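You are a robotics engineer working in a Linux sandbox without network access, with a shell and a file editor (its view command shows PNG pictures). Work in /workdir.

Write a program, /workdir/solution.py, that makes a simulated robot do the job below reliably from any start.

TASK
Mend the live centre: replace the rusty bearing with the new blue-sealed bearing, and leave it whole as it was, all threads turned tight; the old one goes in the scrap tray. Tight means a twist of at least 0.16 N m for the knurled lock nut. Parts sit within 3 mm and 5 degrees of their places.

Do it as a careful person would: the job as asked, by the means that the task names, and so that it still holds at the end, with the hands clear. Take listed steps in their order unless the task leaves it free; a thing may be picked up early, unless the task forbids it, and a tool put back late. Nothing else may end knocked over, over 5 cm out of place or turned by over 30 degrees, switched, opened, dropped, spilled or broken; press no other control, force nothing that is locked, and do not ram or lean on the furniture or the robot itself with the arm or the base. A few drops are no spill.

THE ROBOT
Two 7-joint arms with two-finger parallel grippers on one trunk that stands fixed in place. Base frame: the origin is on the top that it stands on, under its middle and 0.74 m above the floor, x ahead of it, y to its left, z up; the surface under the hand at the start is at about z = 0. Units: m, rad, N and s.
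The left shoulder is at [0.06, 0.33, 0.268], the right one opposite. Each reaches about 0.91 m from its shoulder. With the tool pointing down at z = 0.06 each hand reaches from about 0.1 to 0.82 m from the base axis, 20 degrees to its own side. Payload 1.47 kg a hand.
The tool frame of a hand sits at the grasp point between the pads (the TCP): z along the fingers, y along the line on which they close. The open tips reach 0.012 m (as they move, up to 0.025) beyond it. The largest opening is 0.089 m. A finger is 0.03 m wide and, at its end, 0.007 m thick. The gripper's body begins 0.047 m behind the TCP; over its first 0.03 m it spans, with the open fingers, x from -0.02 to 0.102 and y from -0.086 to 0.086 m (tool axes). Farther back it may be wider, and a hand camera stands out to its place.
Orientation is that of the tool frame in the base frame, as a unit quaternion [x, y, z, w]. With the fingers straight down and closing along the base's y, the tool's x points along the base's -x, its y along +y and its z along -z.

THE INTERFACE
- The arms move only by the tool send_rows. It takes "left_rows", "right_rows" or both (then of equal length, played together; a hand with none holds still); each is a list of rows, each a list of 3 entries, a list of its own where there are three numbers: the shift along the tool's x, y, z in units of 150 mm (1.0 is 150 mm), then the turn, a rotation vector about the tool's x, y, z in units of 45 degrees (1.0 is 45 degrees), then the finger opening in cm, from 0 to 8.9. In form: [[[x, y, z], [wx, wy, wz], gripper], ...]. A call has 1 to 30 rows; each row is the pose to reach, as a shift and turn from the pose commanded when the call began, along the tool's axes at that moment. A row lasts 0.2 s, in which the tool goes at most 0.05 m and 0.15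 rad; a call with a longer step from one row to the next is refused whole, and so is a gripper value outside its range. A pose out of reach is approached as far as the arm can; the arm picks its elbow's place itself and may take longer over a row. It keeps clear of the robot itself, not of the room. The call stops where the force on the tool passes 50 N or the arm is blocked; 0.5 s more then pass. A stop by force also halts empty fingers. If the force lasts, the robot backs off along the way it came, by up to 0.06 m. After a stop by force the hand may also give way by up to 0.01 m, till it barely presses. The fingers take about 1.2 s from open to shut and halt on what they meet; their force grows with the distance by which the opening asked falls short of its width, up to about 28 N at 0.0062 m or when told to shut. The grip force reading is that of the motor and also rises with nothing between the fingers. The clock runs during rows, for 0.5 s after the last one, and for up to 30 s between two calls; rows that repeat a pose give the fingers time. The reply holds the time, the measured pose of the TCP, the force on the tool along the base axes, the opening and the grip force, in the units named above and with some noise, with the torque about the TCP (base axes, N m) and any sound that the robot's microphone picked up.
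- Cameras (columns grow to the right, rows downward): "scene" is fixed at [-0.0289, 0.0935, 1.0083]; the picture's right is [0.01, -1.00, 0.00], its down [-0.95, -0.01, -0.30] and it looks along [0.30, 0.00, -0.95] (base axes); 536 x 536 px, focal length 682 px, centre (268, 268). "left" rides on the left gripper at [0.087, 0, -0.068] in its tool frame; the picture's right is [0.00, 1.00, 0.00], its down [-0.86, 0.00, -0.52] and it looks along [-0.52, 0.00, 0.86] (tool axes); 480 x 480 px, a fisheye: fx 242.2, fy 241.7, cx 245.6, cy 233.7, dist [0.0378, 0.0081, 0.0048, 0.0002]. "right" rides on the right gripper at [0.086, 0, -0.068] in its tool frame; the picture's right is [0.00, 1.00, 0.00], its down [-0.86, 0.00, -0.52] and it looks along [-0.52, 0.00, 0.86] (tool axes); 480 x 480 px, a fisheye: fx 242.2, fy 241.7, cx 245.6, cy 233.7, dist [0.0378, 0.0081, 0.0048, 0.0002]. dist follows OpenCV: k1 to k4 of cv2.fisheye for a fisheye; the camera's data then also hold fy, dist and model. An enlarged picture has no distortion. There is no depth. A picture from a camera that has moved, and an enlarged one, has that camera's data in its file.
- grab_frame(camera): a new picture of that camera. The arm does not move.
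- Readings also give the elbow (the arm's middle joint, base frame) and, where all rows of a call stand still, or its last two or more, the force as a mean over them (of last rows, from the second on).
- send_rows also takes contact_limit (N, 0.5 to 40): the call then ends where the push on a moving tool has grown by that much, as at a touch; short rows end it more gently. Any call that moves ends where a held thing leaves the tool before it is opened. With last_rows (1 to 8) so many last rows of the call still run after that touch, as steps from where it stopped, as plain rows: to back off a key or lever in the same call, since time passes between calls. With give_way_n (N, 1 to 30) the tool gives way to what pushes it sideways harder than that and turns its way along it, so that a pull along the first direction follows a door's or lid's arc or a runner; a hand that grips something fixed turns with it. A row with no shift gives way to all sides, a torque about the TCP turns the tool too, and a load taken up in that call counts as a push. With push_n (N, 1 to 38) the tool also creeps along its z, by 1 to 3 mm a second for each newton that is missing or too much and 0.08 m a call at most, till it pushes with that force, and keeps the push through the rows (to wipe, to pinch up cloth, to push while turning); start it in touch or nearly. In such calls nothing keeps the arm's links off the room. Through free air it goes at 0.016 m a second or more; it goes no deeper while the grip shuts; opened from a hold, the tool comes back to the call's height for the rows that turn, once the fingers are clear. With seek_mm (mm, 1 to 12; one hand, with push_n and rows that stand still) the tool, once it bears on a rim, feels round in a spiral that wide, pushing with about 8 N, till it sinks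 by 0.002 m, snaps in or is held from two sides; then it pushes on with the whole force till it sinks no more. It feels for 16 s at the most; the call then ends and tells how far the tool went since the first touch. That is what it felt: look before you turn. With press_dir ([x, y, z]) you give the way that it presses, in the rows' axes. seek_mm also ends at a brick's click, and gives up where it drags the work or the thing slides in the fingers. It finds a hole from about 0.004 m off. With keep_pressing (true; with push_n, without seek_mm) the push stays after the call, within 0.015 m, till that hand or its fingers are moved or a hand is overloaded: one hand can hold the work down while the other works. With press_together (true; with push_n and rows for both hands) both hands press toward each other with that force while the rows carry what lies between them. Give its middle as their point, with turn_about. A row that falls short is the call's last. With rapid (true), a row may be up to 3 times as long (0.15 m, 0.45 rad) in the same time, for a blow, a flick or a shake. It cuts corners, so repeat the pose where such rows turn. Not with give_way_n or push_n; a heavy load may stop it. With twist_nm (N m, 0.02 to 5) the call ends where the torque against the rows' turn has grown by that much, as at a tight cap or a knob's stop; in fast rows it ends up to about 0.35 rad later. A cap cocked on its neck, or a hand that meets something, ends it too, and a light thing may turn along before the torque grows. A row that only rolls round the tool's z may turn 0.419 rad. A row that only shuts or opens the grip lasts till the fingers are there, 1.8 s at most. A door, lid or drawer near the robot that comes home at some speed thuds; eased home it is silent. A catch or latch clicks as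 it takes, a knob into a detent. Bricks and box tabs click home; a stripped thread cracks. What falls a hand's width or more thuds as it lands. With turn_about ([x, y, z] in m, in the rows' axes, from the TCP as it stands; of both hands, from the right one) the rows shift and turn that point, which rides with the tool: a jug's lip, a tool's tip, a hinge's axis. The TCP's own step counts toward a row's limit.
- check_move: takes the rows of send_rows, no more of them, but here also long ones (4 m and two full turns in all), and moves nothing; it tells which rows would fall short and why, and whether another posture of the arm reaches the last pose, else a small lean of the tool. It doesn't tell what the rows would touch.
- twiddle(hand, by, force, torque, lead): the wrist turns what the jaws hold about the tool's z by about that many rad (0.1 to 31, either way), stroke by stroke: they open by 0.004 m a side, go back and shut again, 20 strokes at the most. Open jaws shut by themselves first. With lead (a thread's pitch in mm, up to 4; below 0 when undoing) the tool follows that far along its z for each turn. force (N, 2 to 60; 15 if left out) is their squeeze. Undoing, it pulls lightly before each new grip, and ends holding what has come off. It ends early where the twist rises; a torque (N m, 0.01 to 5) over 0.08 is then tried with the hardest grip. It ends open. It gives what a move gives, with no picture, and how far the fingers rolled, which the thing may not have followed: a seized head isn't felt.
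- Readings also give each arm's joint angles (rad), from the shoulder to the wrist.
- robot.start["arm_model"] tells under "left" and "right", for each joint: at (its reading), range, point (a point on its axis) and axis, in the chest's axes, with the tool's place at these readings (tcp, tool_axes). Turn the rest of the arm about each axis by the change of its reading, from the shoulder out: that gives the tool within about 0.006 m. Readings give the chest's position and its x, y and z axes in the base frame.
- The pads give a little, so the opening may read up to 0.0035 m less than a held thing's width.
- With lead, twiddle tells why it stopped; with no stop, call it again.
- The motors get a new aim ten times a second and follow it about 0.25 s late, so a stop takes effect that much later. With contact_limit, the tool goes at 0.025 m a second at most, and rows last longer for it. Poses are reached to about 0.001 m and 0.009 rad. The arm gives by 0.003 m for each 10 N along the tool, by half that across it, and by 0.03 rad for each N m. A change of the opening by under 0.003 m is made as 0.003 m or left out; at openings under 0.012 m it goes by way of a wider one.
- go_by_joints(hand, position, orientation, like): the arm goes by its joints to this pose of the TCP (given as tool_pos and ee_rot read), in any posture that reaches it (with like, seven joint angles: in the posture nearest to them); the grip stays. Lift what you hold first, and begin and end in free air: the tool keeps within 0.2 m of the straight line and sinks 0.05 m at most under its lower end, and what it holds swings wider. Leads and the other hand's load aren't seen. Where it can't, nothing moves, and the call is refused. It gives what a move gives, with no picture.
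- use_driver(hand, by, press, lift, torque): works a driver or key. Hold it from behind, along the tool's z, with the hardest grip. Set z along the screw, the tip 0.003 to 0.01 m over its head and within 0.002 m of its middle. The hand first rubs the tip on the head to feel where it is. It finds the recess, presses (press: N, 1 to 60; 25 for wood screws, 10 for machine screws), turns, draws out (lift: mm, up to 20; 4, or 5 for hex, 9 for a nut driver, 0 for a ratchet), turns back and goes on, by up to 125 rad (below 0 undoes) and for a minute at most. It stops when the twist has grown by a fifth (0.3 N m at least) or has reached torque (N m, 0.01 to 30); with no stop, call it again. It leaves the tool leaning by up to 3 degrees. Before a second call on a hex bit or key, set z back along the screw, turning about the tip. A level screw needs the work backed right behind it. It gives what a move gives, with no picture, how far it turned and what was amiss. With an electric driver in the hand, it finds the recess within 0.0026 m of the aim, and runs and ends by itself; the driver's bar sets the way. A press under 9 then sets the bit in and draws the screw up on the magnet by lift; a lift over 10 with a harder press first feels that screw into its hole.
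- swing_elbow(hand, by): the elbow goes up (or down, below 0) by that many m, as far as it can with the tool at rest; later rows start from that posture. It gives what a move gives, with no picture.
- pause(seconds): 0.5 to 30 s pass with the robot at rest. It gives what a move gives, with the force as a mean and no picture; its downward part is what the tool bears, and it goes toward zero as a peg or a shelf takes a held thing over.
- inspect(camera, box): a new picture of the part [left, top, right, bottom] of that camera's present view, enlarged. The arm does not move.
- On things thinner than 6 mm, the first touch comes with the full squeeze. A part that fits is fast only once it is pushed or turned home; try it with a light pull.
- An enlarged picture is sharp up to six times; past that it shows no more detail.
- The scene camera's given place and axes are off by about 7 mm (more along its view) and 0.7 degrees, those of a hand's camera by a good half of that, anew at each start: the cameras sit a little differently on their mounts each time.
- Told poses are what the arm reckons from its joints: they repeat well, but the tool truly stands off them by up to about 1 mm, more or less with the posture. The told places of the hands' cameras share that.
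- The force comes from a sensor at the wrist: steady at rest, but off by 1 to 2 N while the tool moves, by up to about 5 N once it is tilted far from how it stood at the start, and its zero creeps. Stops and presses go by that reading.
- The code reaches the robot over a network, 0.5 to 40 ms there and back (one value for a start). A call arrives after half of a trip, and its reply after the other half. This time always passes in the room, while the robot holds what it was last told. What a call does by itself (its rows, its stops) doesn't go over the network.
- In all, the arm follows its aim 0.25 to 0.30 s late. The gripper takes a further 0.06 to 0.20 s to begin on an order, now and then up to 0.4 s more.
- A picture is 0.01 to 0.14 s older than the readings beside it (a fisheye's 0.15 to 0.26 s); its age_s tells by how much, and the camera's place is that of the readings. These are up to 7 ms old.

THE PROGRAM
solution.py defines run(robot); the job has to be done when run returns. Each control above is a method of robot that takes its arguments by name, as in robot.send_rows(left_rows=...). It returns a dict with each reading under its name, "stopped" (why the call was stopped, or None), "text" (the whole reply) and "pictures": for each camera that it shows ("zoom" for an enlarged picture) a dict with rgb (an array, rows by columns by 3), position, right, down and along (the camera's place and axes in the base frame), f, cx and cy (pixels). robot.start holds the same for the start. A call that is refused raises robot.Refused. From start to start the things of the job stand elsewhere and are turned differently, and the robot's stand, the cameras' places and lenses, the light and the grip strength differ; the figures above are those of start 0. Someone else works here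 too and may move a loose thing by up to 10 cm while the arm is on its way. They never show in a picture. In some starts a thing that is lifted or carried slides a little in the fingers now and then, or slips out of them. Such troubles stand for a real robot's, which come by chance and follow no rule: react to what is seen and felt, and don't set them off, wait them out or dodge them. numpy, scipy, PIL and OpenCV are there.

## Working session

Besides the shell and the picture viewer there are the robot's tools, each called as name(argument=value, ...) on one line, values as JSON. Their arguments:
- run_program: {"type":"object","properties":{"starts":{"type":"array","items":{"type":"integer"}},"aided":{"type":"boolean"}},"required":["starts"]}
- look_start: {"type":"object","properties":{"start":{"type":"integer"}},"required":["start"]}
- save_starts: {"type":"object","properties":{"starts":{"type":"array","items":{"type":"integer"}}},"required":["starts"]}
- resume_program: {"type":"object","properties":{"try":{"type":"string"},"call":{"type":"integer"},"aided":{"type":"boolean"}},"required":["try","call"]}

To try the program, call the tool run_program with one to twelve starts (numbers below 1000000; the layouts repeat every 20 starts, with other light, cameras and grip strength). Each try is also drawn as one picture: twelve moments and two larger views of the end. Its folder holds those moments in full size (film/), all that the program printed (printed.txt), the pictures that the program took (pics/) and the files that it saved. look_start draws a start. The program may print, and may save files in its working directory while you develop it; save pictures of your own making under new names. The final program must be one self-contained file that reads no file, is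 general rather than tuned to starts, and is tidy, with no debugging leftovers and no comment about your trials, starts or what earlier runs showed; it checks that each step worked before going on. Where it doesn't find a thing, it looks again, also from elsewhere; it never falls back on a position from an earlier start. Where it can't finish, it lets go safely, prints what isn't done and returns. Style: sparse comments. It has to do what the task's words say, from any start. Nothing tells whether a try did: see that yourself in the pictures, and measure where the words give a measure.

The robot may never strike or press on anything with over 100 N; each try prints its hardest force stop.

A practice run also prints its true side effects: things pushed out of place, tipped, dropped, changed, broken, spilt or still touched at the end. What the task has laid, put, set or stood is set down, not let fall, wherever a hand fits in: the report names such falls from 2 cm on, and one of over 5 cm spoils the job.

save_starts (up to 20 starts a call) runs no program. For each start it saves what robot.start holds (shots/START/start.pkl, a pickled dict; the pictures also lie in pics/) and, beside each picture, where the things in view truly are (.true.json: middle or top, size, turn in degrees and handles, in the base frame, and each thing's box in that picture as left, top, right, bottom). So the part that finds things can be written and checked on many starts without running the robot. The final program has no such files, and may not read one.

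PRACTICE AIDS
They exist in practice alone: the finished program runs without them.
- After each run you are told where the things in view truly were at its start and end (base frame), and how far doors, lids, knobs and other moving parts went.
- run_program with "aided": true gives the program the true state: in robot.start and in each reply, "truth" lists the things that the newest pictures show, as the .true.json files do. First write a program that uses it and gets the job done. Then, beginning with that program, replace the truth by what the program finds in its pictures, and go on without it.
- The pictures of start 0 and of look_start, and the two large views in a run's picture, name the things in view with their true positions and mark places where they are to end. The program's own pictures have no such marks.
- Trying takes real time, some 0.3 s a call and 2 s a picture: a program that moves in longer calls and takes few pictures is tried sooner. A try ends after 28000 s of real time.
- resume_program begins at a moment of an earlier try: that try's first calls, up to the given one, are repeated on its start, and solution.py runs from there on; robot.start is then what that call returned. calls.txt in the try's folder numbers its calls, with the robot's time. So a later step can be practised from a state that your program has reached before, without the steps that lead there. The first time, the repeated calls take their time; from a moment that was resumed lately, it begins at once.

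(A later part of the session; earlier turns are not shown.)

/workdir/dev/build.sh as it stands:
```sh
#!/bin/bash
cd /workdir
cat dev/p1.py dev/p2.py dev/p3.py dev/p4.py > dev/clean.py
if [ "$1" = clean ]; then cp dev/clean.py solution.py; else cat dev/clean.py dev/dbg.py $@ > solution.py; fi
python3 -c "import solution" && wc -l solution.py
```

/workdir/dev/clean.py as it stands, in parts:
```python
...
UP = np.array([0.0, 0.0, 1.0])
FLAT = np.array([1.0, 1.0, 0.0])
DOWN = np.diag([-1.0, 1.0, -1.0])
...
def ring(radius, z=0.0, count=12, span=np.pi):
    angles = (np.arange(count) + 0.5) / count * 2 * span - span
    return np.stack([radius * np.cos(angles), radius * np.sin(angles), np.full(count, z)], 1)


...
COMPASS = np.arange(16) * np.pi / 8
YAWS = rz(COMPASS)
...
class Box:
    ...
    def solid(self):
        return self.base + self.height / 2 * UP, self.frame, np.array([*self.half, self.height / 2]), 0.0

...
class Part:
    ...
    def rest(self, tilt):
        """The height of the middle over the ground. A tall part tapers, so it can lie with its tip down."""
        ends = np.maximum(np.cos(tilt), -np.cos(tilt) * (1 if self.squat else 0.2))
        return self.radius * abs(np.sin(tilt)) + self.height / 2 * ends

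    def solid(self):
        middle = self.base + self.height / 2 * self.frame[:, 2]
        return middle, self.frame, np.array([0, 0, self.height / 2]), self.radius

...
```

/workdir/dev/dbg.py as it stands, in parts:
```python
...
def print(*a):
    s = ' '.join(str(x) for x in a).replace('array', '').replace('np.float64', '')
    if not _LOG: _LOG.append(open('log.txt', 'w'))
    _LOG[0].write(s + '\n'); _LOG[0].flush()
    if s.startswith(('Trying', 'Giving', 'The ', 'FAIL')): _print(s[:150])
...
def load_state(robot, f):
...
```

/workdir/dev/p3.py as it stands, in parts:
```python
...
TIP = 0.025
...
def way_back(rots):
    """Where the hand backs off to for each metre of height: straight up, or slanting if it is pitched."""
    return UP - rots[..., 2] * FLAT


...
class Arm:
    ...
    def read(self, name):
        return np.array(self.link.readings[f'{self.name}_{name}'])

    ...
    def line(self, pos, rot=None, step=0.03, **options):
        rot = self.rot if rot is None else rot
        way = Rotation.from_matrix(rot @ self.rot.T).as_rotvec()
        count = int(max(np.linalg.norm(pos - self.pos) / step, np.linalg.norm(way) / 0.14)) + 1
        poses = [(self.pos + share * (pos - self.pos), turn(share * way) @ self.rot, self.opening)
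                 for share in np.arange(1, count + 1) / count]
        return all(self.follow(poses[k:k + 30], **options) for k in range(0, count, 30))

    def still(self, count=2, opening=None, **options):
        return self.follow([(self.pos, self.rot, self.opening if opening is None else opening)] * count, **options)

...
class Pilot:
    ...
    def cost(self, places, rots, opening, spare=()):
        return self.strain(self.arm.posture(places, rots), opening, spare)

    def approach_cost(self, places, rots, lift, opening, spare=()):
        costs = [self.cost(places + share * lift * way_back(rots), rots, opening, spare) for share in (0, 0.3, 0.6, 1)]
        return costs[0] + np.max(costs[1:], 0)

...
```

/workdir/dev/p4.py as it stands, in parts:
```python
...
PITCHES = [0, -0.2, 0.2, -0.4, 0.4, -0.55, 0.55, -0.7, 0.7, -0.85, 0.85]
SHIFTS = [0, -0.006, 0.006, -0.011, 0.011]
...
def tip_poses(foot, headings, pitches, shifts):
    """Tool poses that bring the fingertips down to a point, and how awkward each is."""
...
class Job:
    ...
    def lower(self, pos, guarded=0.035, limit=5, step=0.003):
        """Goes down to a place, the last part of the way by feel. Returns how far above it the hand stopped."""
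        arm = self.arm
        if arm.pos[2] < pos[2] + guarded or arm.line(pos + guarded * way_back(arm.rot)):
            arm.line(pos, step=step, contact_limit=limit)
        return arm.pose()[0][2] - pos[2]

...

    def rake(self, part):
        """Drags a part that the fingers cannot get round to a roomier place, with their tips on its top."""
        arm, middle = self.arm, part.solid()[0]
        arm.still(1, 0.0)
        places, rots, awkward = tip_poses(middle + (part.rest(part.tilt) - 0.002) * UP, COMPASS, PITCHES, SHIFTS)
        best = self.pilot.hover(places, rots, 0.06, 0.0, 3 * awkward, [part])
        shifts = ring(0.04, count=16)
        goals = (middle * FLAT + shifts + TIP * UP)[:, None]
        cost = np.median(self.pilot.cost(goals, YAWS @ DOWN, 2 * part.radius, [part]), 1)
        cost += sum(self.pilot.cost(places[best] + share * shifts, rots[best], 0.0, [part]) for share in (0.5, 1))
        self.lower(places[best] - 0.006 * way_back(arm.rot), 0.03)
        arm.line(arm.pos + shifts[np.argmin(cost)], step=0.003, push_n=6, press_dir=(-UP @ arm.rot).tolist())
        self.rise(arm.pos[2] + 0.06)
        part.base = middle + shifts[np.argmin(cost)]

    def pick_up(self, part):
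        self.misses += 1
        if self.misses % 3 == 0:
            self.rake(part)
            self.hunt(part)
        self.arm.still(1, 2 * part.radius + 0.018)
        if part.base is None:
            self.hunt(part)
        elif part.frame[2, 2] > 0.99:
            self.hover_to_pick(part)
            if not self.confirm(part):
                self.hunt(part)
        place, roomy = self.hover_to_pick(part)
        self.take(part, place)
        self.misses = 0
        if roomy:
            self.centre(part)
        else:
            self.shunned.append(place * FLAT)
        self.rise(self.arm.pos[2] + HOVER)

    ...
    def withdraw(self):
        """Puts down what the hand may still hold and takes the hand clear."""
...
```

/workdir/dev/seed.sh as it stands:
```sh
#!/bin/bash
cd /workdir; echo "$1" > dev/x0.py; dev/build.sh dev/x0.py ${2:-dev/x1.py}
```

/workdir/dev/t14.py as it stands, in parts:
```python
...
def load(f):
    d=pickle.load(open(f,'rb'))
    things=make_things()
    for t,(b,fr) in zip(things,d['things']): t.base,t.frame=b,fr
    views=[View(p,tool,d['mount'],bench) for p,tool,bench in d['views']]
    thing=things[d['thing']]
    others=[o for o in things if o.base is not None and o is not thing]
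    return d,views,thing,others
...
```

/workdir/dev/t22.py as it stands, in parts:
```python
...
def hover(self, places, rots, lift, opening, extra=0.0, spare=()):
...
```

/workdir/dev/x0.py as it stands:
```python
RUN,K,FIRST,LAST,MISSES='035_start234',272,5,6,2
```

View /workdir/runs/039_start234/film.png

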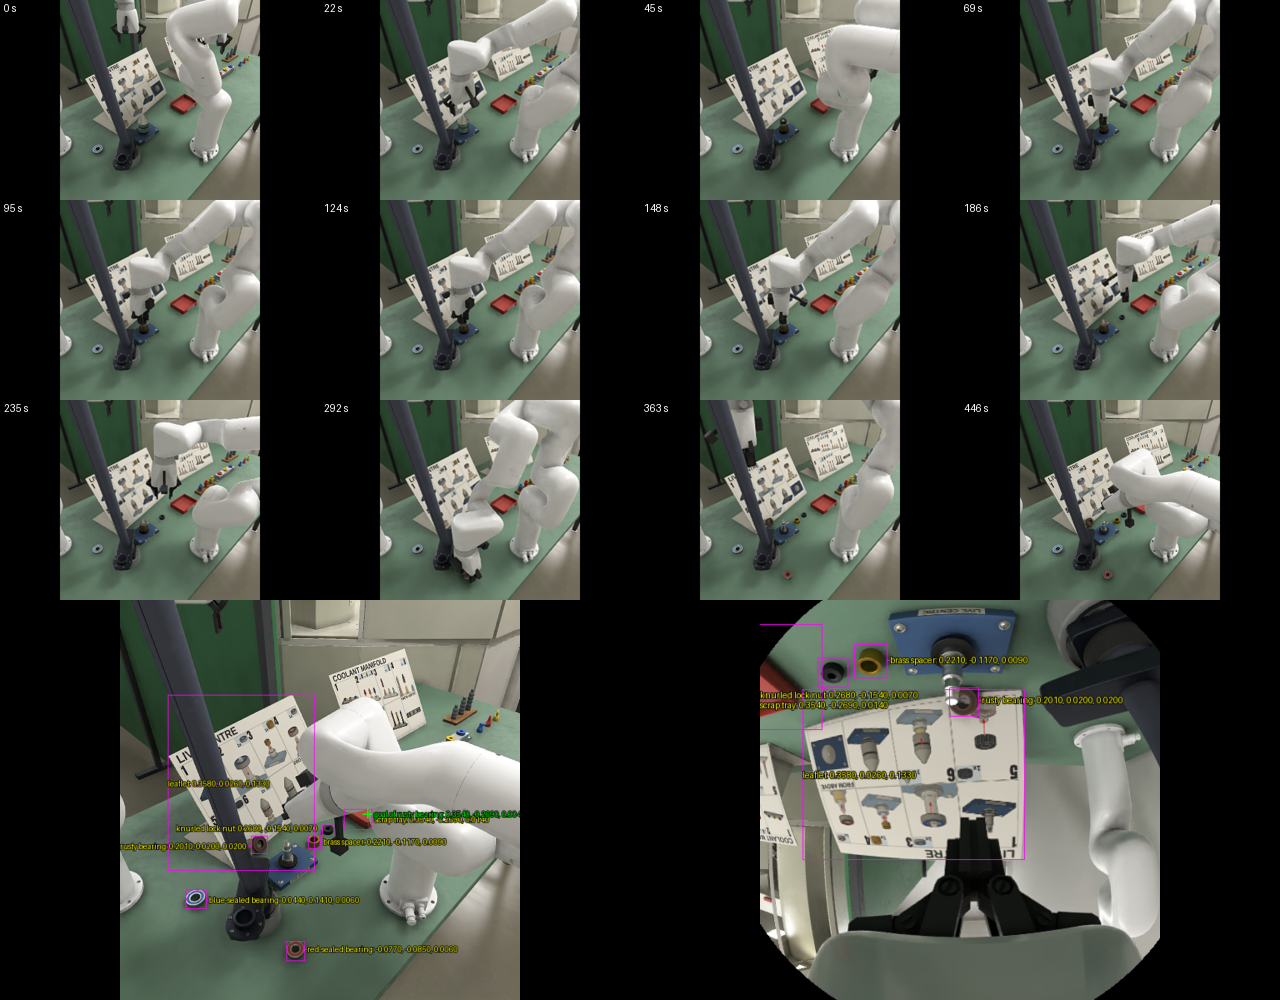

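```bash
cd /workdir && python3 - <<'EOF'
import re
s=open('dev/p4.py').read()
a=s.index('    def rake(self, part):'); b=s.index('    def pick_up(self, part):')
s=s[:a]+'''    def rake(self, part):
        """Drags a part that the fingers cannot get round to a roomier place, with their tips on its top."""
        arm, pilot, middle = self.arm, self.pilot, part.solid()[0]
        arm.still(1, 0.0)
        shifts = ring(0.04, count=8)
        crowding = np.median(pilot.cost((middle * FLAT + shifts + TIP * UP)[:, None], YAWS @ DOWN, 0.05, [part]), 1)
        places, rots, awkward = tip_poses(middle + (part.rest(part.tilt) - 0.002) * UP, COMPASS, PITCHES, SHIFTS)
        costs = np.array([sum(pilot.approach_cost(places + share * shift, rots, 0.06, 0.0, [part]) for share in (0.5, 1))
                          for shift in shifts]) + 3 * np.sqrt(crowding - crowding.min())[:, None]
        best = pilot.hover(places, rots, 0.06, 0.0, 3 * awkward + costs.min(0), [part])
        shift = shifts[np.argmin(costs[:, best])]
        self.lower(places[best] - 0.006 * way_back(arm.rot), 0.03)
        arm.line(arm.pos + shift, step=0.003, contact_limit=15, push_n=6, press_dir=(-UP @ arm.rot).tolist())
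        arm.line(arm.pos + 0.06 * way_back(arm.rot), step=0.005, contact_limit=15)

'''+s[b:]
open('dev/p4.py','w').write(s)
EOF
dev/build.sh; for a in "035_start234 272 rusty" "035_start214 281 blue" "033_start144 693 cone"; do set -- $a; echo "== $a"; python3 dev/t22.py $1 $2 "j.arm.still=lambda *a,**k:0; j.arm.opening=0.0; print(j.$3.base,j.$3.frame[:,2]); j.rake(j.$3)" 4 | cut -c1-260 | sed -n 5,8p; done
```

```text
1505 solution.py
== 035_start234 272 rusty
48.15 (19.8 0.2 27.8) [0.1844 0.0027 0.0688] pitch -0.70 [ 1.28 -0.62 -0.    3.05 -1.37  0.31 -1.39] | spindle:s6:10 spindle:s11:-2 cells:s1:-11 cells:s2:-11 cells:s3:-1 cells:s4:-3 cells:s5:3 cells:s8:0 cells:s13:2 effort 0.0
56.89 (32.6 0.0 23.9) [0.1803 0.0089 0.0688] pitch -0.70 [ 1.62 -0.39 -0.    2.85 -1.09  0.75 -1.05] | spindle:s6:7 spindle:s7:7 solid0:s12:8 solid2:s11:-9 solid2:s12:-11 cells:s0:10 cells:s1:-9 cells:s2:-12 cells:s3:-2 cells:s4:-6 cells:s5:3 cells:s8:-7 cells
58.48 (32.7 0.1 25.4) [0.188  0.0062 0.0688] pitch -0.70 [ 1.26 -0.59 -0.    3.04 -1.4   0.3  -1.37] | spindle:s11:-5 spindle:s12:10 cells:s0:8 cells:s1:-16 cells:s2:-17 cells:s3:-5 cells:s4:-7 cells:s5:-2 cells:s8:-4 cells:s13:-3 effort 0.0
60.36 (41.1 1.6 17.3) [0.1824 0.0098 0.0692] pitch -0.55 [ 1.49 -0.4  -0.    2.83 -0.89  0.64 -1.33] | solid2:s11:1 solid2:s12:-14 cells:s0:9 cells:s1:-10 cells:s2:-13 cells:s3:-2 cells:s4:-6 cells:s5:1 cells:s8:-9 cells:s9:2 cells:s10:-9 cells:s13:-13 effort 
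== 035_start214 281 blue
39.12 (11.9 0.4 26.7) [0.0869 0.0392 0.0392] pitch 0.55 [ 1.73  0.27  0.    2.1  -0.33  1.25  2.7 ] | solid1:s10:10 solid2:s9:-5 solid2:s10:-15 cells:s7:-1 cells:s12:10 effort 0.0
39.27 (11.9 0.4 26.7) [0.0869 0.0392 0.0392] pitch -0.55 [ 1.73  0.27  0.    2.1  -0.33  1.25 -0.44] | solid1:s7:10 solid2:s6:-5 solid2:s7:-15 cells:s10:-1 effort 0.0
43.25 (6.7 3.8 32.7) [0.0852 0.0408 0.0388] pitch 0.70 [ 1.78  0.4   0.    1.94 -0.36  1.42  2.74] | solid1:s10:9 solid1:s18:4 solid2:s9:0 solid2:s10:-7 cells:s7:1 effort 0.0
43.58 (6.7 3.8 32.8) [0.0852 0.0408 0.0388] pitch -0.70 [ 1.78  0.4   0.    1.94 -0.36  1.42 -0.4 ] | solid1:s7:9 solid1:s18:4 solid2:s6:0 solid2:s7:-7 cells:s10:1 effort 0.0
== 033_start144 693 cone
0.95 (0.0 0.0 0.8) [0.1775 0.3172 0.0811] pitch -0.55 [1.17 0.71 0.   1.35 0.61 1.16 1.29] |  effort 0.0
0.97 (0.0 0.0 0.8) [0.178  0.3195 0.0811] pitch -0.55 [1.16 1.06 0.   0.72 0.5  1.59 1.12] |  effort 0.0
1.13 (0.0 0.0 1.0) [0.1779 0.3136 0.0808] pitch -0.70 [1.17 0.5  0.   1.75 0.94 0.83 1.32] |  effort 0.0
1.14 (0.0 0.0 1.0) [0.1797 0.3163 0.0808] pitch -0.70 [1.11 0.74 0.   1.34 0.75 1.23 1.18] |  effort 0.0
```

```bash
cd /workdir && cat > dev/x4.py <<'EOF'
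def run(robot):
    RUN, K, FIRST, LAST, MISSES = next(c for c in CASES if abs(pickle.load(open('/workdir/runs/%s/state_%d.pkl' % c[:2], 'rb'))['readings']['clock'] - robot.start['clock']) < 0.5)
    j = load_state(robot, '/workdir/runs/%s/state_%d.pkl' % (RUN, K))
    j.misses = MISSES; j.link.calls_left = max(j.link.calls_left, 600)
    steps = list(j.steps())[FIRST:LAST]
    try:
        while steps:
            steps[0][1](); steps.pop(0)
        print('The steps are done.')
    except (Trouble, Mishap, robot.Refused) as trouble:
        print(f'Giving up: {trouble}.')
    j.withdraw()
EOF
dev/seed.sh "CASES=[('035_start234',272,5,6,2),('035_start214',281,6,7,2),('033_start144',693,10,11,2)]" dev/x4.py
```

```text
1518 solution.py
```

resume_program(try="035_start234", call=272, aided=true)

```text
start 234: the program ran to its end; ended at 1096 s after 523 calls; force stops 0; side effects: centre bearing old was dropped, not set down; picture: runs/040_start234/film.png
truly, at the start (base frame, m): blue-sealed bearing middle [0.044, 0.141, 0.006], turned 24.0 degrees; cone head middle [0.141, -0.057, 0.076], turned -45.0 degrees; centre scrap top [0.354, -0.269, 0.004], turned -45.0 degrees; blue valve middle [0.481, -0.382, 0.038], turned -45.0 degrees; leaflet middle [0.355, 0.022, 0.133], turned -35.0 degrees; red valve middle [0.523, -0.424, 0.038], turned -45.0 degrees; yellow valve middle [0.566, -0.466, 0.038], turned -45.0 degrees; valve block middle [0.523, -0.424, 0.008], turned -45.0 degrees; scrap tray middle [0.354, -0.269, 0.014], turned -45.0 degrees
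truly, at the end (base frame, m): blue-sealed bearing middle [0.044, 0.141, 0.006], turned 24.0 degrees; brass spacer middle [0.221, -0.117, 0.009], turned -45.0 degrees; red-sealed bearing middle [-0.077, -0.085, 0.006], turned 0.0 degrees; cone head middle [0.307, -0.454, 0.044], turned -112.0 degrees; knurled lock nut middle [0.268, -0.154, 0.007], turned 38.0 degrees; rusty bearing middle [0.201, 0.02, 0.02], turned -93.0 degrees; centre scrap top [0.354, -0.269, 0.004], turned -45.0 degrees; leaflet middle [0.358, 0.026, 0.133], turned -36.0 degrees; scrap tray middle [0.354, -0.269, 0.014], turned -45.0 degrees
Trying again: the hand cannot get there.
Trying again: the hand cannot get there.
Trying again: the hand cannot get there.
Trying again: the hand cannot get there.
Trying again: the hand cannot get there.
Trying again: the hand cannot get there.
Trying again: the hand cannot get there.
Trying again: the hand cannot get there.
Trying again: the hand cannot get there.
Trying again: the hand cannot get there.
Trying again: the hand cannot get there.
Trying again: the hand cannot get there.
Giving up: the rusty bearing could not be handled.
```

resume_program(try="035_start214", call=281, aided=true)

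```text
start 214: the program ran to its end; ended at 1050 s after 520 calls; force stops 0; side effects: centre head was dropped, not set down; centre bearing was dropped, not set down; picture: runs/041_start214/film.png
truly, at the start (base frame, m): blue-sealed bearing middle [0.044, 0.141, 0.006], turned 24.0 degrees; cone head middle [0.141, -0.057, 0.076], turned -45.0 degrees; centre scrap top [0.354, -0.269, 0.004], turned -45.0 degrees; leaflet middle [0.355, 0.022, 0.133], turned -35.0 degrees; scrap tray middle [0.354, -0.269, 0.014], turned -45.0 degrees; blue valve middle [0.481, -0.382, 0.038], turned -45.0 degrees
truly, at the end (base frame, m): brass spacer middle [0.385, -0.374, 0.009], turned -113.0 degrees; red-sealed bearing middle [0.049, -0.094, 0.006], turned 0.0 degrees; cone head middle [0.306, -0.454, 0.044], turned -178.0 degrees; knurled lock nut middle [0.269, -0.154, 0.007], turned 175.0 degrees; rusty bearing middle [0.354, -0.269, 0.01], turned 158.0 degrees; centre scrap top [0.354, -0.269, 0.004], turned -45.0 degrees; leaflet middle [0.355, 0.022, 0.133], turned -35.0 degrees; scrap tray middle [0.354, -0.269, 0.014], turned -45.0 degrees; blue valve middle [0.481, -0.382, 0.038], turned -45.0 degrees
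Trying again: the blue bearing could not be taken from straight above.
Trying again: the blue bearing could not be taken from straight above.
Trying again: the blue bearing has slipped out.
Giving up: the blue bearing is not to be found.
```

resume_program(try="033_start144", call=693, aided=true)

```text
start 144: the program crashed; ended at 1001 s after 0 calls; force stops 0; side effects: centre bearing old was dropped, not set down; picture: runs/042_start144/film.png
truly, at the start (base frame, m): blue-sealed bearing middle [0.187, 0.207, 0.006], turned 82.0 degrees; cone head middle [0.26, 0.16, 0.076], turned -90.0 degrees; centre scrap top [0.26, -0.14, 0.004], turned -90.0 degrees; leaflet middle [0.547, 0.143, 0.133], turned -83.0 degrees; scrap tray middle [0.26, -0.14, 0.014], turned -90.0 degrees
truly, at the end (base frame, m): blue-sealed bearing middle [0.187, 0.208, 0.006], turned 82.0 degrees; brass spacer middle [0.15, -0.013, 0.015], turned -74.0 degrees; red-sealed bearing middle [0.273, 0.107, 0.02], turned -135.0 degrees; cone head middle [0.169, 0.168, 0.026], turned 77.0 degrees; knurled lock nut middle [0.238, 0.057, 0.007], turned 78.0 degrees; rusty bearing middle [0.259, -0.14, 0.01], turned -10.0 degrees; centre scrap top [0.26, -0.14, 0.004], turned -90.0 degrees; leaflet middle [0.547, 0.143, 0.133], turned -83.0 degrees
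Traceback (most recent call last):
  File "solution.py", line 1508, in run
    RUN, K, FIRST, LAST, MISSES = next(c for c in CASES if abs(pickle.load(open('/workdir/runs/%s/state_%d.pkl' % c[:2], 'rb'))['readings']['clock'] - robot.start['clock']) < 0.5)
                                  ~~~~^^^^^^^^^^^^^^^^^^^^^^^^^^^^^^^^^^^^^^^^^^^^^^^^^^^^^^^^^^^^^^^^^^^^^^^^^^^^^^^^^^^^^^^^^^^^^^^^^^^^^^^^^^^^^^^^^^^^^^^^^^^^^^^^^^^^^^^^^^^^^
StopIteration
```

```bash
cd /workdir; grep -v "search\|score\|share" runs/040_start234/log.txt | cut -c1-200 | head -50; echo; grep -v "search\|score\|share" runs/041_start214/log.txt | cut -c1-200 | head -150
```

```text
>> scrap rusty bearing t=424 #272
>> pick_up rusty bearing t=424 #272
>> rake rusty bearing t=424 #272
      #273 425.9 send1 p=[0.1945, -0.1374, 0.3302] yaw=-91 tilt=0.3 F=[-0.3, 0.3, 0.0] Tz=0.010 w=0.0000  
   SQUEEZE 12.4 cost 15.5 [ 0.1945 -0.1375  0.33  ] [ 0.1571 -0.0246  0.1288] None
      #274 433.9 go_b p=[0.1565, -0.0248, 0.2] yaw=-135 tilt=40.3 F=[-0.5, 0.1, -0.2] Tz=-0.040 w=0.0000  
      #275 435.3 go_b p=[0.1571, -0.0245, 0.1282] yaw=-135 tilt=40.1 F=[-0.5, 0.3, -0.1] Tz=-0.050 w=0.0000  
   hover right [ 0.1571 -0.0246  0.1288] strain 17.67 q [ 1.241 -0.614  0.028  3.056 -1.374  0.29  -1.388]
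      #277 436.5 send2 p=[0.174, -0.0078, 0.0927] yaw=-135 tilt=40.1 F=[-0.7, 0.2, -0.1] Tz=-0.060 w=0.0000  
      #278 439.7 send12 p=[0.1869, 0.0054, 0.063] yaw=-135 tilt=40.1 F=[-0.5, 0.5, -0.1] Tz=-0.070 w=0.0000 {'contact_limit': 5} 
      #279 441.6 send14 p=[0.1793, 0.0036, 0.0568] yaw=-135 tilt=39.4 F=[-0.3, 0.5, -0.1] Tz=-0.060 w=0.0000 {'contact_limit': 15, 'push_n': 6} stopped in row 7 (right hand): the force on the tool cha
      #280 445.2 send15 p=[0.1533, -0.0237, 0.1167] yaw=-135 tilt=39.7 F=[-0.6, 0.4, -0.1] Tz=-0.070 w=0.0000 {'contact_limit': 15} 
>> hunt rusty bearing t=445 #280
   SQUEEZE 5.9 cost 8.4 [ 0.1529 -0.0239  0.1168] [ 0.1438 -0.0746  0.3   ] None
      #281 446.8 go_b p=[0.153, -0.0239, 0.2002] yaw=-135 tilt=39.4 F=[-0.3, 0.1, -0.1] Tz=-0.020 w=0.0000  
      #282 448.7 go_b p=[0.1438, -0.0743, 0.3002] yaw=-120 tilt=0.3 F=[-0.2, 0.2, 0.1] Tz=0.010 w=0.0000  
      #285 451.3 go_b p=[0.0936, 0.0118, 0.2999] yaw=-180 tilt=0.2 F=[-0.5, 0.2, -0.2] Tz=0.010 w=0.0000  
      #288 452.7 go_b p=[0.0945, 0.0115, 0.3298] yaw=180 tilt=0.1 F=[-0.5, 0.1, -0.1] Tz=0.000 w=0.0000  
      #289 457.5 go_b p=[0.2436, -0.0751, 0.3302] yaw=-60 tilt=0.2 F=[-0.6, 0.1, -0.1] Tz=0.010 w=0.0000  
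      #290 458.4 go_b p=[0.2438, -0.0749, 0.2999] yaw=-60 tilt=0.3 F=[-0.7, 0.3, 0.0] Tz=0.010 w=0.0000  
      #293 460.6 go_b p=[0.2438, -0.0748, 0.3299] yaw=-60 tilt=0.2 F=[-0.4, 0.1, -0.2] Tz=0.010 w=0.0000  
      #294 466.9 go_b p=[0.1611, -0.0479, 0.3303] yaw=-120 tilt=0.3 F=[-0.4, 0.1, -0.1] Tz=0.010 w=0.0000  
      #295 468.0 go_b p=[0.1611, -0.0476, 0.2201] yaw=-120 tilt=0.0 F=[-0.5, 0.6, 0.1] Tz=0.010 w=0.0000  
      #298 470.2 go_b p=[0.0627, -0.0574, 0.3305] yaw=-152 tilt=0.2 F=[-0.7, 0.4, 0.0] Tz=0.000 w=0.0000  
      #301 472.7 go_b p=[0.0673, 0.0964, 0.3299] yaw=149 tilt=0.2 F=[-0.5, 0.2, 0.1] Tz=0.010 w=0.0000  
   SQUEEZE 16.9 cost 20.3 [0.067  0.0957 0.33  ] [ 0.3286 -0.0637  0.33  ] None
      #304 476.6 go_b p=[0.3287, -0.0636, 0.3297] yaw=-32 tilt=0.2 F=[-0.6, 0.2, 0.0] Tz=0.000 w=0.0000  
      #307 479.2 go_b p=[0.1941, -0.1374, 0.3298] yaw=-91 tilt=0.3 F=[-0.4, 0.3, 0.1] Tz=0.010 w=0.0000  
   examine rusty bearing True [0.1978 0.016  0.021 ] est [0.1937 0.012  0.021 ] true [0.201, 0.02, 0.02] tilt 55 z [-0.005, 0.045] @479 err [-3.1 -3.8  1. ] [0.7071 0.7071 0.    ]
      #310 481.9 send1 p=[0.1943, -0.1373, 0.3298] yaw=-91 tilt=0.3 F=[-0.5, 0.3, -0.1] Tz=0.010 w=0.0599  
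Trying again: the hand cannot get there.
>> recover rusty bearing t=482 #310
      #311 483.6 send1 p=[0.1943, -0.1373, 0.3298] yaw=-91 tilt=0.3 F=[-0.4, 0.2, 0.0] Tz=0.000 w=0.0240  
      #312 485.0 go_b p=[0.1417, -0.0563, 0.2004] yaw=-90 tilt=0.4 F=[-0.7, 0.2, -0.1] Tz=0.010 w=0.0243  
      #313 486.0 go_b p=[0.1412, -0.0567, 0.149] yaw=-90 tilt=0.1 F=[-0.5, 0.2, -0.1] Tz=0.010 w=0.0240  
   hover right [ 0.1415 -0.0565  0.1495] strain 0.02 q [ 1.203 -0.552  0.079  2.782  0.054  0.911  2.808]
      #315 492.2 send28 p=[0.1415, -0.0567, 0.0668] yaw=-90 tilt=0.0 F=[-0.4, 0.2, 0.0] Tz=0.010 w=0.0240 {'contact_limit': 5} 
      #316 494.0 send6 p=[0.1418, -0.0562, 0.1502] yaw=-90 tilt=0.2 F=[-0.4, 0.4, 0.2] Tz=0.000 w=0.0240  
   felt rusty bearing False -6.2 mm over its seat
>> hunt rusty bearing t=494 #316
      #317 495.2 go_b p=[0.1417, -0.0566, 0.2501] yaw=-90 tilt=0.2 F=[-0.6, 0.3, -0.2] Tz=0.000 w=0.0243  
      #318 496.9 go_b p=[0.2439, -0.0749, 0.2997] yaw=-60 tilt=0.4 F=[-0.8, 0.3, 0.0] Tz=0.000 w=0.0240  
      #321 498.3 go_b p=[0.2436, -0.0747, 0.3304] yaw=-60 tilt=0.1 F=[-0.3, 0.3, 0.0] Tz=0.000 w=0.0243  
      #322 503.1 go_b p=[0.0943, 0.0118, 0.3301] yaw=180 tilt=0.1 F=[-0.4, 0.3, -0.1] Tz=0.000 w=0.0240  
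      #323 504.0 go_b p=[0.0937, 0.0116, 0.2999] yaw=-180 tilt=0.2 F=[-0.5, 0.2, 0.2] Tz=0.010 w=0.0240  
      #326 506.6 go_b p=[0.1436, -0.0748, 0.3] yaw=-120 tilt=0.3 F=[-0.6, 0.4, -0.1] Tz=0.010 w=0.0240  
      #329 509.0 go_b p=[0.1612, -0.0472, 0.2204] yaw=-120 tilt=0.3 F=[-0.6, 0.4, 0.0] Tz=0.010 w=0.0240  
      #332 511.2 go_b p=[0.0627, -0.0572, 0.3302] yaw=-151 tilt=0.2 F=[-0.6, 0.3, -0.2] Tz=0.010 w=0.0240  
      #335 513.6 go_b p=[0.0667, 0.0959, 0.3302] yaw=149 tilt=0.0 F=[-0.5, 0.1, -0.1] Tz=0.000 w=0.0240  
   SQUEEZE 16.9 cost 20.1 [0.0669 0.0956 0.33  ] [ 0.3285 -0.0637  0.33  ] None

>> fit_on blue bearing t=488 #281
>> pick_up blue bearing t=488 #281
>> rake blue bearing t=488 #281
      #282 489.6 send1 p=[0.0966, -0.1271, 0.33] yaw=-92 tilt=0.2 F=[-0.1, -0.6, -0.3] Tz=0.020 w=0.0000  
      #283 494.1 go_b p=[0.0573, 0.0688, 0.2001] yaw=-45 tilt=40.1 F=[0.1, -0.4, 0.2] Tz=0.050 w=0.0000  
      #284 495.1 go_b p=[0.0582, 0.0682, 0.098] yaw=-45 tilt=40.4 F=[0.3, -0.8, -0.2] Tz=0.050 w=0.0000  
   hover right [0.0579 0.0681 0.0988] strain 6.67 q [ 1.735  0.41   0.054  1.936 -0.377  1.433  2.751]
      #286 496.0 send2 p=[0.0744, 0.052, 0.0627] yaw=-45 tilt=40.0 F=[0.2, -0.6, 0.0] Tz=0.060 w=0.0000  
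      #287 498.9 send12 p=[0.0854, 0.0407, 0.0403] yaw=-45 tilt=40.2 F=[0.4, -1.2, 0.8] Tz=0.050 w=0.0000 {'contact_limit': 5} stopped in row 12 (right hand): the force on the tool change
      #288 502.2 send14 p=[0.0691, 0.0797, 0.0403] yaw=-45 tilt=40.0 F=[0.4, -1.5, 4.8] Tz=0.070 w=0.0000 {'contact_limit': 15, 'push_n': 6} 
      #289 503.8 send15 p=[0.0614, 0.086, 0.055] yaw=-45 tilt=40.1 F=[0.2, -0.9, -0.2] Tz=0.070 w=0.0000 {'contact_limit': 15} 
>> hunt blue bearing t=504 #289
   SQUEEZE 10.4 cost 27.9 [0.0614 0.086  0.055 ] [ 0.1488 -0.0594  0.3   ] None
      #290 506.1 go_b p=[0.0611, 0.0859, 0.1997] yaw=-45 tilt=40.2 F=[0.2, -0.8, -0.1] Tz=0.060 w=0.0000  
      #291 507.9 go_b p=[0.1494, -0.0599, 0.3001] yaw=-60 tilt=0.0 F=[-0.2, -0.7, -0.1] Tz=0.020 w=0.0000  
      #294 514.5 go_b p=[0.0491, -0.0593, 0.2997] yaw=-120 tilt=0.2 F=[0.2, -0.9, -0.5] Tz=0.020 w=0.0000  
      #297 517.0 go_b p=[0.0462, 0.0013, 0.2199] yaw=-120 tilt=0.3 F=[-0.4, -0.9, -0.3] Tz=0.020 w=0.0000  
      #300 518.9 go_b p=[0.0462, 0.0016, 0.4198] yaw=-120 tilt=0.1 F=[-0.1, -1.0, -0.5] Tz=0.020 w=0.0000  
      #301 520.9 go_b p=[0.0095, 0.0654, 0.42] yaw=-180 tilt=0.2 F=[-0.1, -0.6, -0.4] Tz=0.020 w=0.0000  
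      #302 522.3 go_b p=[0.0099, 0.0653, 0.2204] yaw=-180 tilt=0.3 F=[-0.1, -0.7, -0.4] Tz=0.010 w=0.0000  
      #305 524.0 go_b p=[0.0092, 0.0648, 0.3305] yaw=-180 tilt=0.1 F=[-0.2, -1.0, -0.5] Tz=0.010 w=0.0000  
      #306 525.5 go_b p=[-0.0478, 0.1464, 0.3299] yaw=149 tilt=0.0 F=[0.1, -0.7, -0.5] Tz=0.010 w=0.0000  
   SQUEEZE 44.7 cost 48.7 [-0.0476  0.1461  0.33  ] [ 0.214  -0.0132  0.33  ] None
   examine blue bearing True [0.0828 0.0652 0.006 ] est [0.0834 0.0656 0.    ] true [0.083, 0.065, 0.006] tilt 0 z [0.0, 0.012] @526 err [0.4 0.6 0. ] [0. 0. 1.]
      #309 527.7 send1 p=[-0.0474, 0.1462, 0.33] yaw=149 tilt=0.2 F=[0.3, -0.6, -0.5] Tz=0.020 w=0.0596  
      #310 529.2 go_b p=[0.0426, 0.1063, 0.1994] yaw=135 tilt=22.8 F=[0.6, -0.8, -0.3] Tz=0.020 w=0.0596  
      #311 530.1 go_b p=[0.0418, 0.1065, 0.1399] yaw=135 tilt=22.9 F=[0.1, -0.9, -0.5] Tz=0.050 w=0.0596  
   hover right [0.042  0.1071 0.1412] strain 7.14 q [ 1.672  0.244  0.063  1.979 -0.258  1.262 -0.501]
   confirm blue bearing True est [0.0832 0.0655 0.    ] true [0.083, 0.065, 0.006] tilt 0 z [0.0, 0.012] @530 err [0.2 0.5 0. ]
      #315 531.6 send1 p=[0.0421, 0.1067, 0.1406] yaw=135 tilt=22.9 F=[0.1, -0.9, -0.2] Tz=0.050 w=0.0596  
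   hover right [0.0417 0.107  0.1412] strain 7.05 q [ 1.672  0.241  0.061  1.981 -0.258  1.258 -0.501]
      #317 532.8 send3 p=[0.058, 0.0907, 0.0826] yaw=135 tilt=22.9 F=[0.2, -0.7, -0.1] Tz=0.040 w=0.0596  
      #318 537.3 send20 p=[0.0722, 0.0761, 0.0287] yaw=135 tilt=22.9 F=[0.3, -0.8, -0.3] Tz=0.040 w=0.0596 {'contact_limit': 5} 
      #319 539.4 send2 p=[0.0722, 0.0763, 0.0289] yaw=135 tilt=22.9 F=[0.2, -0.9, 0.0] Tz=0.050 w=0.0413  
      #320 541.9 send9 p=[0.0414, 0.1067, 0.141] yaw=135 tilt=22.9 F=[-0.2, -0.9, -1.3] Tz=0.060 w=0.0413  
>> put_by blue bearing t=542 #320
>> park blue bearing t=542 #320
      #321 545.4 go_b p=[-0.0086, -0.118, 0.1411] yaw=22 tilt=23.1 F=[-0.1, -0.8, -1.2] Tz=-0.030 w=0.0413  
   hover right [-0.0079 -0.1183  0.1412] strain 0.79 q [ 1.513 -0.682  0.023  2.894  0.419  1.143  0.923]
   PEEK  blue bearing true-expected (tool axes, mm) [-0.5  0.1  0.2] tilt 0 z [0.112, 0.124] @545
      #324 547.0 send4 p=[-0.0388, -0.1318, 0.0539] yaw=22 tilt=23.1 F=[0.1, -0.7, -0.9] Tz=-0.020 w=0.0413  
      #325 549.8 send12 p=[-0.048, -0.1343, 0.0304] yaw=22 tilt=23.1 F=[0.6, -1.0, 1.4] Tz=0.010 w=0.0408 {'contact_limit': 4} stopped in row 11 (right hand): the force on the tool change
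      #326 551.5 send2 p=[-0.048, -0.1343, 0.0304] yaw=23 tilt=23.1 F=[-0.2, -0.5, -0.3] Tz=-0.020 w=0.0560  
      #327 553.6 send8 p=[-0.0089, -0.119, 0.1374] yaw=22 tilt=23.1 F=[-0.1, -0.7, -0.3] Tz=-0.020 w=0.0560  
>> pick_up blue bearing t=554 #327
      #328 554.6 send1 p=[-0.0089, -0.119, 0.1373] yaw=22 tilt=23.1 F=[-0.2, -0.7, -0.4] Tz=-0.030 w=0.0600  
      #329 555.9 go_b p=[-0.0022, -0.1161, 0.1411] yaw=23 tilt=31.7 F=[0.0, -0.8, -0.7] Tz=-0.040 w=0.0600  
   hover right [-0.0025 -0.1161  0.1415] strain 0.00 q [ 1.456 -0.559 -0.054  2.84   0.469  1.208  0.773]
   confirm blue bearing True est [-0.0623 -0.1398  0.    ] true [-0.063, -0.14, 0.006] tilt 0 z [0.0, 0.012] @556 err [0.7 0.2 0. ]
      #333 557.4 send1 p=[-0.0028, -0.1151, 0.1411] yaw=23 tilt=31.6 F=[-0.1, -1.1, -0.6] Tz=-0.060 w=0.0600  
   hover right [-0.0027 -0.1151  0.1415] strain 0.00 q [ 1.457 -0.557 -0.051  2.838  0.471  1.204  0.775]
      #335 558.6 send3 p=[-0.0309, -0.127, 0.0824] yaw=23 tilt=31.6 F=[-0.1, -0.8, -0.2] Tz=-0.030 w=0.0600  
      #336 563.3 send21 p=[-0.0573, -0.1373, 0.0297] yaw=23 tilt=31.6 F=[-0.1, -0.8, -0.2] Tz=-0.040 w=0.0600 {'contact_limit': 5} 
      #337 564.9 send2 p=[-0.0573, -0.1374, 0.0297] yaw=23 tilt=31.6 F=[-0.1, -0.8, 0.0] Tz=-0.040 w=0.0416  
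      #338 567.2 send9 p=[-0.0022, -0.1149, 0.1419] yaw=23 tilt=31.6 F=[-0.1, -0.6, -1.0] Tz=-0.030 w=0.0416  
Trying again: the blue bearing could not be taken from straight above.
>> recover blue bearing t=567 #338
>> fit_on blue bearing t=567 #338
>> put_by blue bearing t=567 #338
>> park blue bearing t=567 #338
      #339 569.6 go_b p=[-0.0025, -0.115, 0.3297] yaw=22 tilt=31.4 F=[0.0, -0.5, -1.0] Tz=-0.030 w=0.0413  
      #340 571.4 go_b p=[0.2438, -0.1767, 0.3293] yaw=0 tilt=25.9 F=[-0.1, -0.6, -1.0] Tz=-0.030 w=0.0413  
      #341 572.8 go_b p=[0.2432, -0.177, 0.1431] yaw=-0 tilt=25.9 F=[-0.2, -0.5, -0.9] Tz=-0.020 w=0.0413  
   hover right [ 0.2432 -0.1767  0.144 ] strain 0.00 q [ 0.497 -0.346  0.003  2.63   0.22   1.269  0.391]
   PEEK  blue bearing true-expected (tool axes, mm) [-0.5 -0.   0.4] tilt 6 z [0.11, 0.128] @573
      #344 574.4 send4 p=[0.2053, -0.1769, 0.0573] yaw=-0 tilt=25.8 F=[-0.4, -0.7, -0.9] Tz=-0.030 w=0.0413  
      #345 577.1 send12 p=[0.1946, -0.1767, 0.0319] yaw=-0 tilt=25.9 F=[0.1, -0.7, -0.9] Tz=-0.040 w=0.0413 {'contact_limit': 4} stopped in row 11 (right hand): the force on the tool change
      #346 578.5 send2 p=[0.1947, -0.1767, 0.0318] yaw=-0 tilt=25.9 F=[0.1, -0.8, -0.2] Tz=-0.040 w=0.0555  
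      #347 580.6 send8 p=[0.2403, -0.1768, 0.1373] yaw=-0 tilt=25.8 F=[-0.1, -0.7, -0.3] Tz=-0.030 w=0.0555  
>> pick_up blue bearing t=581 #347
      #348 581.6 send1 p=[0.2407, -0.1766, 0.1377] yaw=-0 tilt=25.8 F=[-0.1, -0.7, -0.2] Tz=-0.030 w=0.0596  
      #349 583.1 go_b p=[0.2128, -0.1677, 0.1396] yaw=22 tilt=11.5 F=[0.0, -0.7, 0.0] Tz=0.000 w=0.0596  
   hover right [ 0.2132 -0.1674  0.1398] strain 0.26 q [ 0.744 -0.62   0.009  2.826  0.08   1.124  0.314]
   confirm blue bearing True est [ 0.1909 -0.1759  0.    ] true [0.19, -0.176, 0.006] tilt 0 z [0.0, 0.012] @583 err [0.9 0.1 0. ]
      #353 584.5 send1 p=[0.2131, -0.1667, 0.1394] yaw=22 tilt=11.6 F=[0.0, -0.9, -0.1] Tz=-0.010 w=0.0596  
   hover right [ 0.2132 -0.1667  0.1398] strain 0.23 q [ 0.744 -0.613  0.009  2.822  0.084  1.124  0.316]
      #355 585.5 send2 p=[0.202, -0.1717, 0.0813] yaw=22 tilt=11.9 F=[0.7, -0.7, -0.4] Tz=-0.010 w=0.0596  
      #356 589.8 send19 p=[0.1926, -0.1753, 0.0278] yaw=22 tilt=11.7 F=[0.0, -0.8, -0.1] Tz=-0.010 w=0.0596 {'contact_limit': 5} 
      #357 591.4 send2 p=[0.1928, -0.1752, 0.0278] yaw=22 tilt=11.6 F=[-0.2, -0.9, 0.1] Tz=-0.010 w=0.0413  
      #358 593.5 send8 p=[0.2127, -0.1667, 0.1394] yaw=22 tilt=11.3 F=[0.3, -0.9, -1.1] Tz=-0.010 w=0.0413  
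Trying again: the blue bearing could not be taken from straight above.
>> recover blue bearing t=594 #358
>> fit_on blue bearing t=594 #358
>> put_by blue bearing t=594 #358
>> park blue bearing t=594 #358
      #359 596.0 go_b p=[0.2132, -0.1667, 0.3299] yaw=22 tilt=11.3 F=[0.0, -0.7, -1.1] Tz=-0.010 w=0.0413  
      #360 599.0 go_b p=[0.0057, 0.1253, 0.3304] yaw=-45 tilt=11.4 F=[0.1, -0.6, -1.0] Tz=0.000 w=0.0413  
      #361 600.4 go_b p=[0.0062, 0.125, 0.1401] yaw=-45 tilt=11.6 F=[-0.1, -0.6, -0.9] Tz=-0.010 w=0.0413  
   hover right [0.0061 0.1247 0.1398] strain 4.92 q [ 1.562 -0.007  0.086  2.368  0.225  0.641  2.26 ]
   PEEK  blue bearing true-expected (tool axes, mm) [1.2 0.  4.2] tilt 2 z [0.107, 0.121] @600
      #364 602.2 send3 p=[-0.0065, 0.1368, 0.0529] yaw=-45 tilt=11.5 F=[0.3, -0.9, -0.8] Tz=0.000 w=0.0413  
      #365 604.7 send12 p=[-0.0087, 0.1405, 0.0323] yaw=-45 tilt=11.6 F=[0.0, -0.6, 0.1] Tz=0.000 w=0.0413 {'contact_limit': 4} stopped in row 10 (right hand): the force on the tool change
      #366 606.0 send2 p=[-0.0087, 0.1405, 0.0323] yaw=-45 tilt=11.6 F=[0.1, -0.9, -0.1] Tz=0.000 w=0.0555  
      #367 608.2 send8 p=[0.0058, 0.1255, 0.1374] yaw=-45 tilt=11.6 F=[0.0, -0.7, -0.2] Tz=-0.010 w=0.0555  
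>> pick_up blue bearing t=608 #367
      #368 609.1 send1 p=[0.0055, 0.1254, 0.1374] yaw=-45 tilt=11.6 F=[-0.2, -0.8, -0.3] Tz=-0.010 w=0.0596  
      #369 610.9 go_b p=[-0.0106, 0.1415, 0.1379] yaw=-45 tilt=0.1 F=[0.0, -1.0, 0.0] Tz=0.010 w=0.0596  
   hover right [-0.011   0.1418  0.1373] strain 0.23 q [ 1.681  0.136  0.04   2.15  -0.009  0.855  2.515]
   confirm blue bearing True est [-0.0098  0.1419  0.    ] true [-0.01, 0.142, 0.006] tilt 0 z [0.0, 0.012] @611 err [ 0.2 -0.1  0. ]
      #373 612.4 send1 p=[-0.0099, 0.1415, 0.1375] yaw=-45 tilt=0.0 F=[0.1, -1.0, -0.3] Tz=0.000 w=0.0596  
   hover right [-0.0098  0.1419  0.1373] strain 0.16 q [ 1.677  0.136  0.04   2.152 -0.009  0.853  2.512]
      #375 613.4 send2 p=[-0.01, 0.1419, 0.0786] yaw=-45 tilt=0.1 F=[0.2, -0.9, 0.0] Tz=0.010 w=0.0596  
      #376 617.5 send18 p=[-0.01, 0.142, 0.0254] yaw=-45 tilt=0.1 F=[-0.1, -1.0, -0.3] Tz=0.020 w=0.0596 {'contact_limit': 5} 
      #377 619.1 send2 p=[-0.01, 0.142, 0.0253] yaw=-45 tilt=0.0 F=[0.0, -0.9, -0.1] Tz=0.010 w=0.0413  
      #378 621.2 send8 p=[-0.0101, 0.1419, 0.137] yaw=-45 tilt=0.1 F=[0.3, -0.6, -1.1] Tz=0.000 w=0.0413  
      #379 622.8 go_b p=[-0.0101, 0.1417, 0.2499] yaw=-45 tilt=0.1 F=[0.1, -0.7, -0.2] Tz=0.010 w=0.0132  stopped (right hand): the held thing left the tool; the comm
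      SOUND heard: thud
Trying again: the blue bearing has slipped out.
>> recover blue bearing t=623 #379
      #380 624.4 send1 p=[-0.0101, 0.1417, 0.2498] yaw=-45 tilt=0.1 F=[0.3, -0.8, -0.2] Tz=0.010 w=0.0576  
      #381 625.7 send1 p=[-0.0101, 0.1416, 0.2497] yaw=-45 tilt=0.1 F=[0.2, -0.8, -0.3] Tz=0.010 w=0.0236  
      #382 627.5 go_b p=[0.1414, -0.0567, 0.2502] yaw=-90 tilt=0.0 F=[0.0, -0.3, -0.3] Tz=0.010 w=0.0236  
      #383 628.6 go_b p=[0.141, -0.0569, 0.1496] yaw=-90 tilt=0.2 F=[0.3, -0.9, -0.3] Tz=0.020 w=0.0236  
   hover right [ 0.1412 -0.0566  0.1495] strain 1.39 q [ 1.216 -0.553  0.068  2.782  0.044  0.915  2.813]
      #385 634.7 send28 p=[0.1414, -0.0562, 0.0669] yaw=-90 tilt=0.2 F=[0.3, -0.7, -0.3] Tz=0.010 w=0.0236 {'contact_limit': 5} 
      #386 636.5 send6 p=[0.141, -0.057, 0.1495] yaw=-90 tilt=0.2 F=[0.3, -0.7, -0.6] Tz=0.010 w=0.0236  
   felt blue bearing False -6.1 mm over its seat
>> hunt blue bearing t=636 #386
      #387 637.9 go_b p=[0.1413, -0.0561, 0.3298] yaw=-90 tilt=0.1 F=[0.1, -0.8, -0.5] Tz=0.010 w=0.0236  
      #388 639.3 go_b p=[0.0395, 0.0554, 0.3301] yaw=-60 tilt=0.1 F=[0.0, -0.9, -0.3] Tz=0.000 w=0.0236  
      #389 640.2 go_b p=[0.04, 0.0553, 0.2997] yaw=-60 tilt=0.0 F=[-0.1, -0.8, -0.5] Tz=0.010 w=0.0236  
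   SQUEEZE 15.5 cost 17.5 [0.0402 0.0553 0.3   ] [-0.1098  0.1419  0.3   ] None
      #392 641.8 go_b p=[0.0401, 0.0557, 0.4203] yaw=-60 tilt=0.4 F=[0.0, -1.1, 0.2] Tz=0.010 w=0.0236  
      #393 646.9 go_b p=[-0.1099, 0.1418, 0.4198] yaw=-180 tilt=0.3 F=[0.1, -0.7, -0.2] Tz=0.010 w=0.0236  
      #394 648.1 go_b p=[-0.1097, 0.1412, 0.3] yaw=-180 tilt=0.3 F=[0.2, -0.4, -0.5] Tz=0.030 w=0.0236  
   SQUEEZE 5.8 cost 7.3 [-0.1098  0.1419  0.3   ] [ 0.0912 -0.1432  0.3   ] None
      #397 650.0 go_b p=[-0.11, 0.1417, 0.4198] yaw=-180 tilt=0.2 F=[0.2, -0.6, -0.3] Tz=0.010 w=0.0236  
      #398 652.5 go_b p=[0.091, -0.144, 0.4198] yaw=-120 tilt=0.1 F=[0.2, -0.6, -0.1] Tz=0.010 w=0.0236  
      #399 653.8 go_b p=[0.0911, -0.1433, 0.2996] yaw=-120 tilt=0.3 F=[0.3, -0.8, -0.3] Tz=0.020 w=0.0236  
      #402 656.3 go_b p=[0.0412, -0.0565, 0.2997] yaw=180 tilt=0.1 F=[0.3, -0.6, -0.2] Tz=0.010 w=0.0236  
      #405 657.9 go_b p=[0.0411, -0.0563, 0.4198] yaw=180 tilt=0.2 F=[0.5, -0.6, -0.2] Tz=0.010 w=0.0236  
      #406 659.7 go_b p=[0.0912, 0.0298, 0.4203] yaw=120 tilt=0.0 F=[0.0, -0.9, -0.2] Tz=0.010 w=0.0236  
      #407 660.9 go_b p=[0.0917, 0.0301, 0.2999] yaw=120 tilt=0.0 F=[0.2, -0.7, -0.1] Tz=0.020 w=0.0236  
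      #410 664.9 go_b p=[0.1908, -0.1431, 0.3002] yaw=-60 tilt=0.0 F=[0.3, -0.6, -0.2] Tz=0.010 w=0.0236  
   examine blue bearing False [0.2072 0.2854 0.006 ]  
      #413 668.0 go_b p=[0.1447, -0.1391, 0.2201] yaw=-60 tilt=0.1 F=[0.3, -0.7, -0.1] Tz=0.010 w=0.0236  
      #416 669.3 go_b p=[0.1447, -0.1393, 0.2498] yaw=-60 tilt=0.1 F=[0.4, -0.6, -0.1] Tz=0.010 w=0.0236  
      #417 673.1 go_b p=[0.0712, -0.0119, 0.2499] yaw=120 tilt=0.3 F=[0.2, -0.9, -0.6] Tz=0.020 w=0.0236  
      #418 674.0 go_b p=[0.0711, -0.0118, 0.2198] yaw=120 tilt=0.2 F=[0.1, -0.9, -0.4] Tz=0.020 w=0.0236  
      #421 675.8 go_b p=[0.0721, -0.012, 0.4199] yaw=120 tilt=0.4 F=[0.2, -0.9, -0.3] Tz=0.020 w=0.0236  
      #422 677.6 go_b p=[0.035, -0.0756, 0.4203] yaw=-180 tilt=0.1 F=[0.2, -0.7, -0.4] Tz=0.010 w=0.0236  
      #423 679.1 go_b p=[0.0352, -0.075, 0.2202] yaw=180 tilt=0.2 F=[0.0, -0.8, -0.3] Tz=0.020 w=0.0236  
      #426 681.5 go_b p=[0.0715, -0.1389, 0.22] yaw=-120 tilt=0.1 F=[0.3, -0.7, -0.8] Tz=0.020 w=0.0236  
   examine blue bearing False [ 0.1082 -0.0756  0.035 ]  
      #429 683.9 go_b p=[0.1349, -0.0824, 0.2196] yaw=-120 tilt=0.3 F=[0.2, -0.8, -0.4] Tz=0.020 w=0.0236  
      #432 686.4 go_b p=[0.0983, -0.0185, 0.2202] yaw=180 tilt=0.0 F=[0.3, -0.7, -0.4] Tz=0.010 w=0.0236  
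      #435 688.5 go_b p=[0.0492, -0.1022, 0.3301] yaw=-151 tilt=0.4 F=[0.2, -0.7, -0.3] Tz=0.010 w=0.0236  
      #438 690.0 go_b p=[0.0494, -0.1017, 0.4203] yaw=-151 tilt=0.2 F=[0.2, -0.8, -0.4] Tz=0.020 w=0.0236  
      #439 691.9 go_b p=[0.0533, 0.0514, 0.4201] yaw=149 tilt=0.3 F=[0.6, -1.0, -0.3] Tz=0.010 w=0.0236  
      #440 693.0 go_b p=[0.0532, 0.0512, 0.33] yaw=149 tilt=0.2 F=[0.3, -0.6, -0.1] Tz=0.020 w=0.0236  
```

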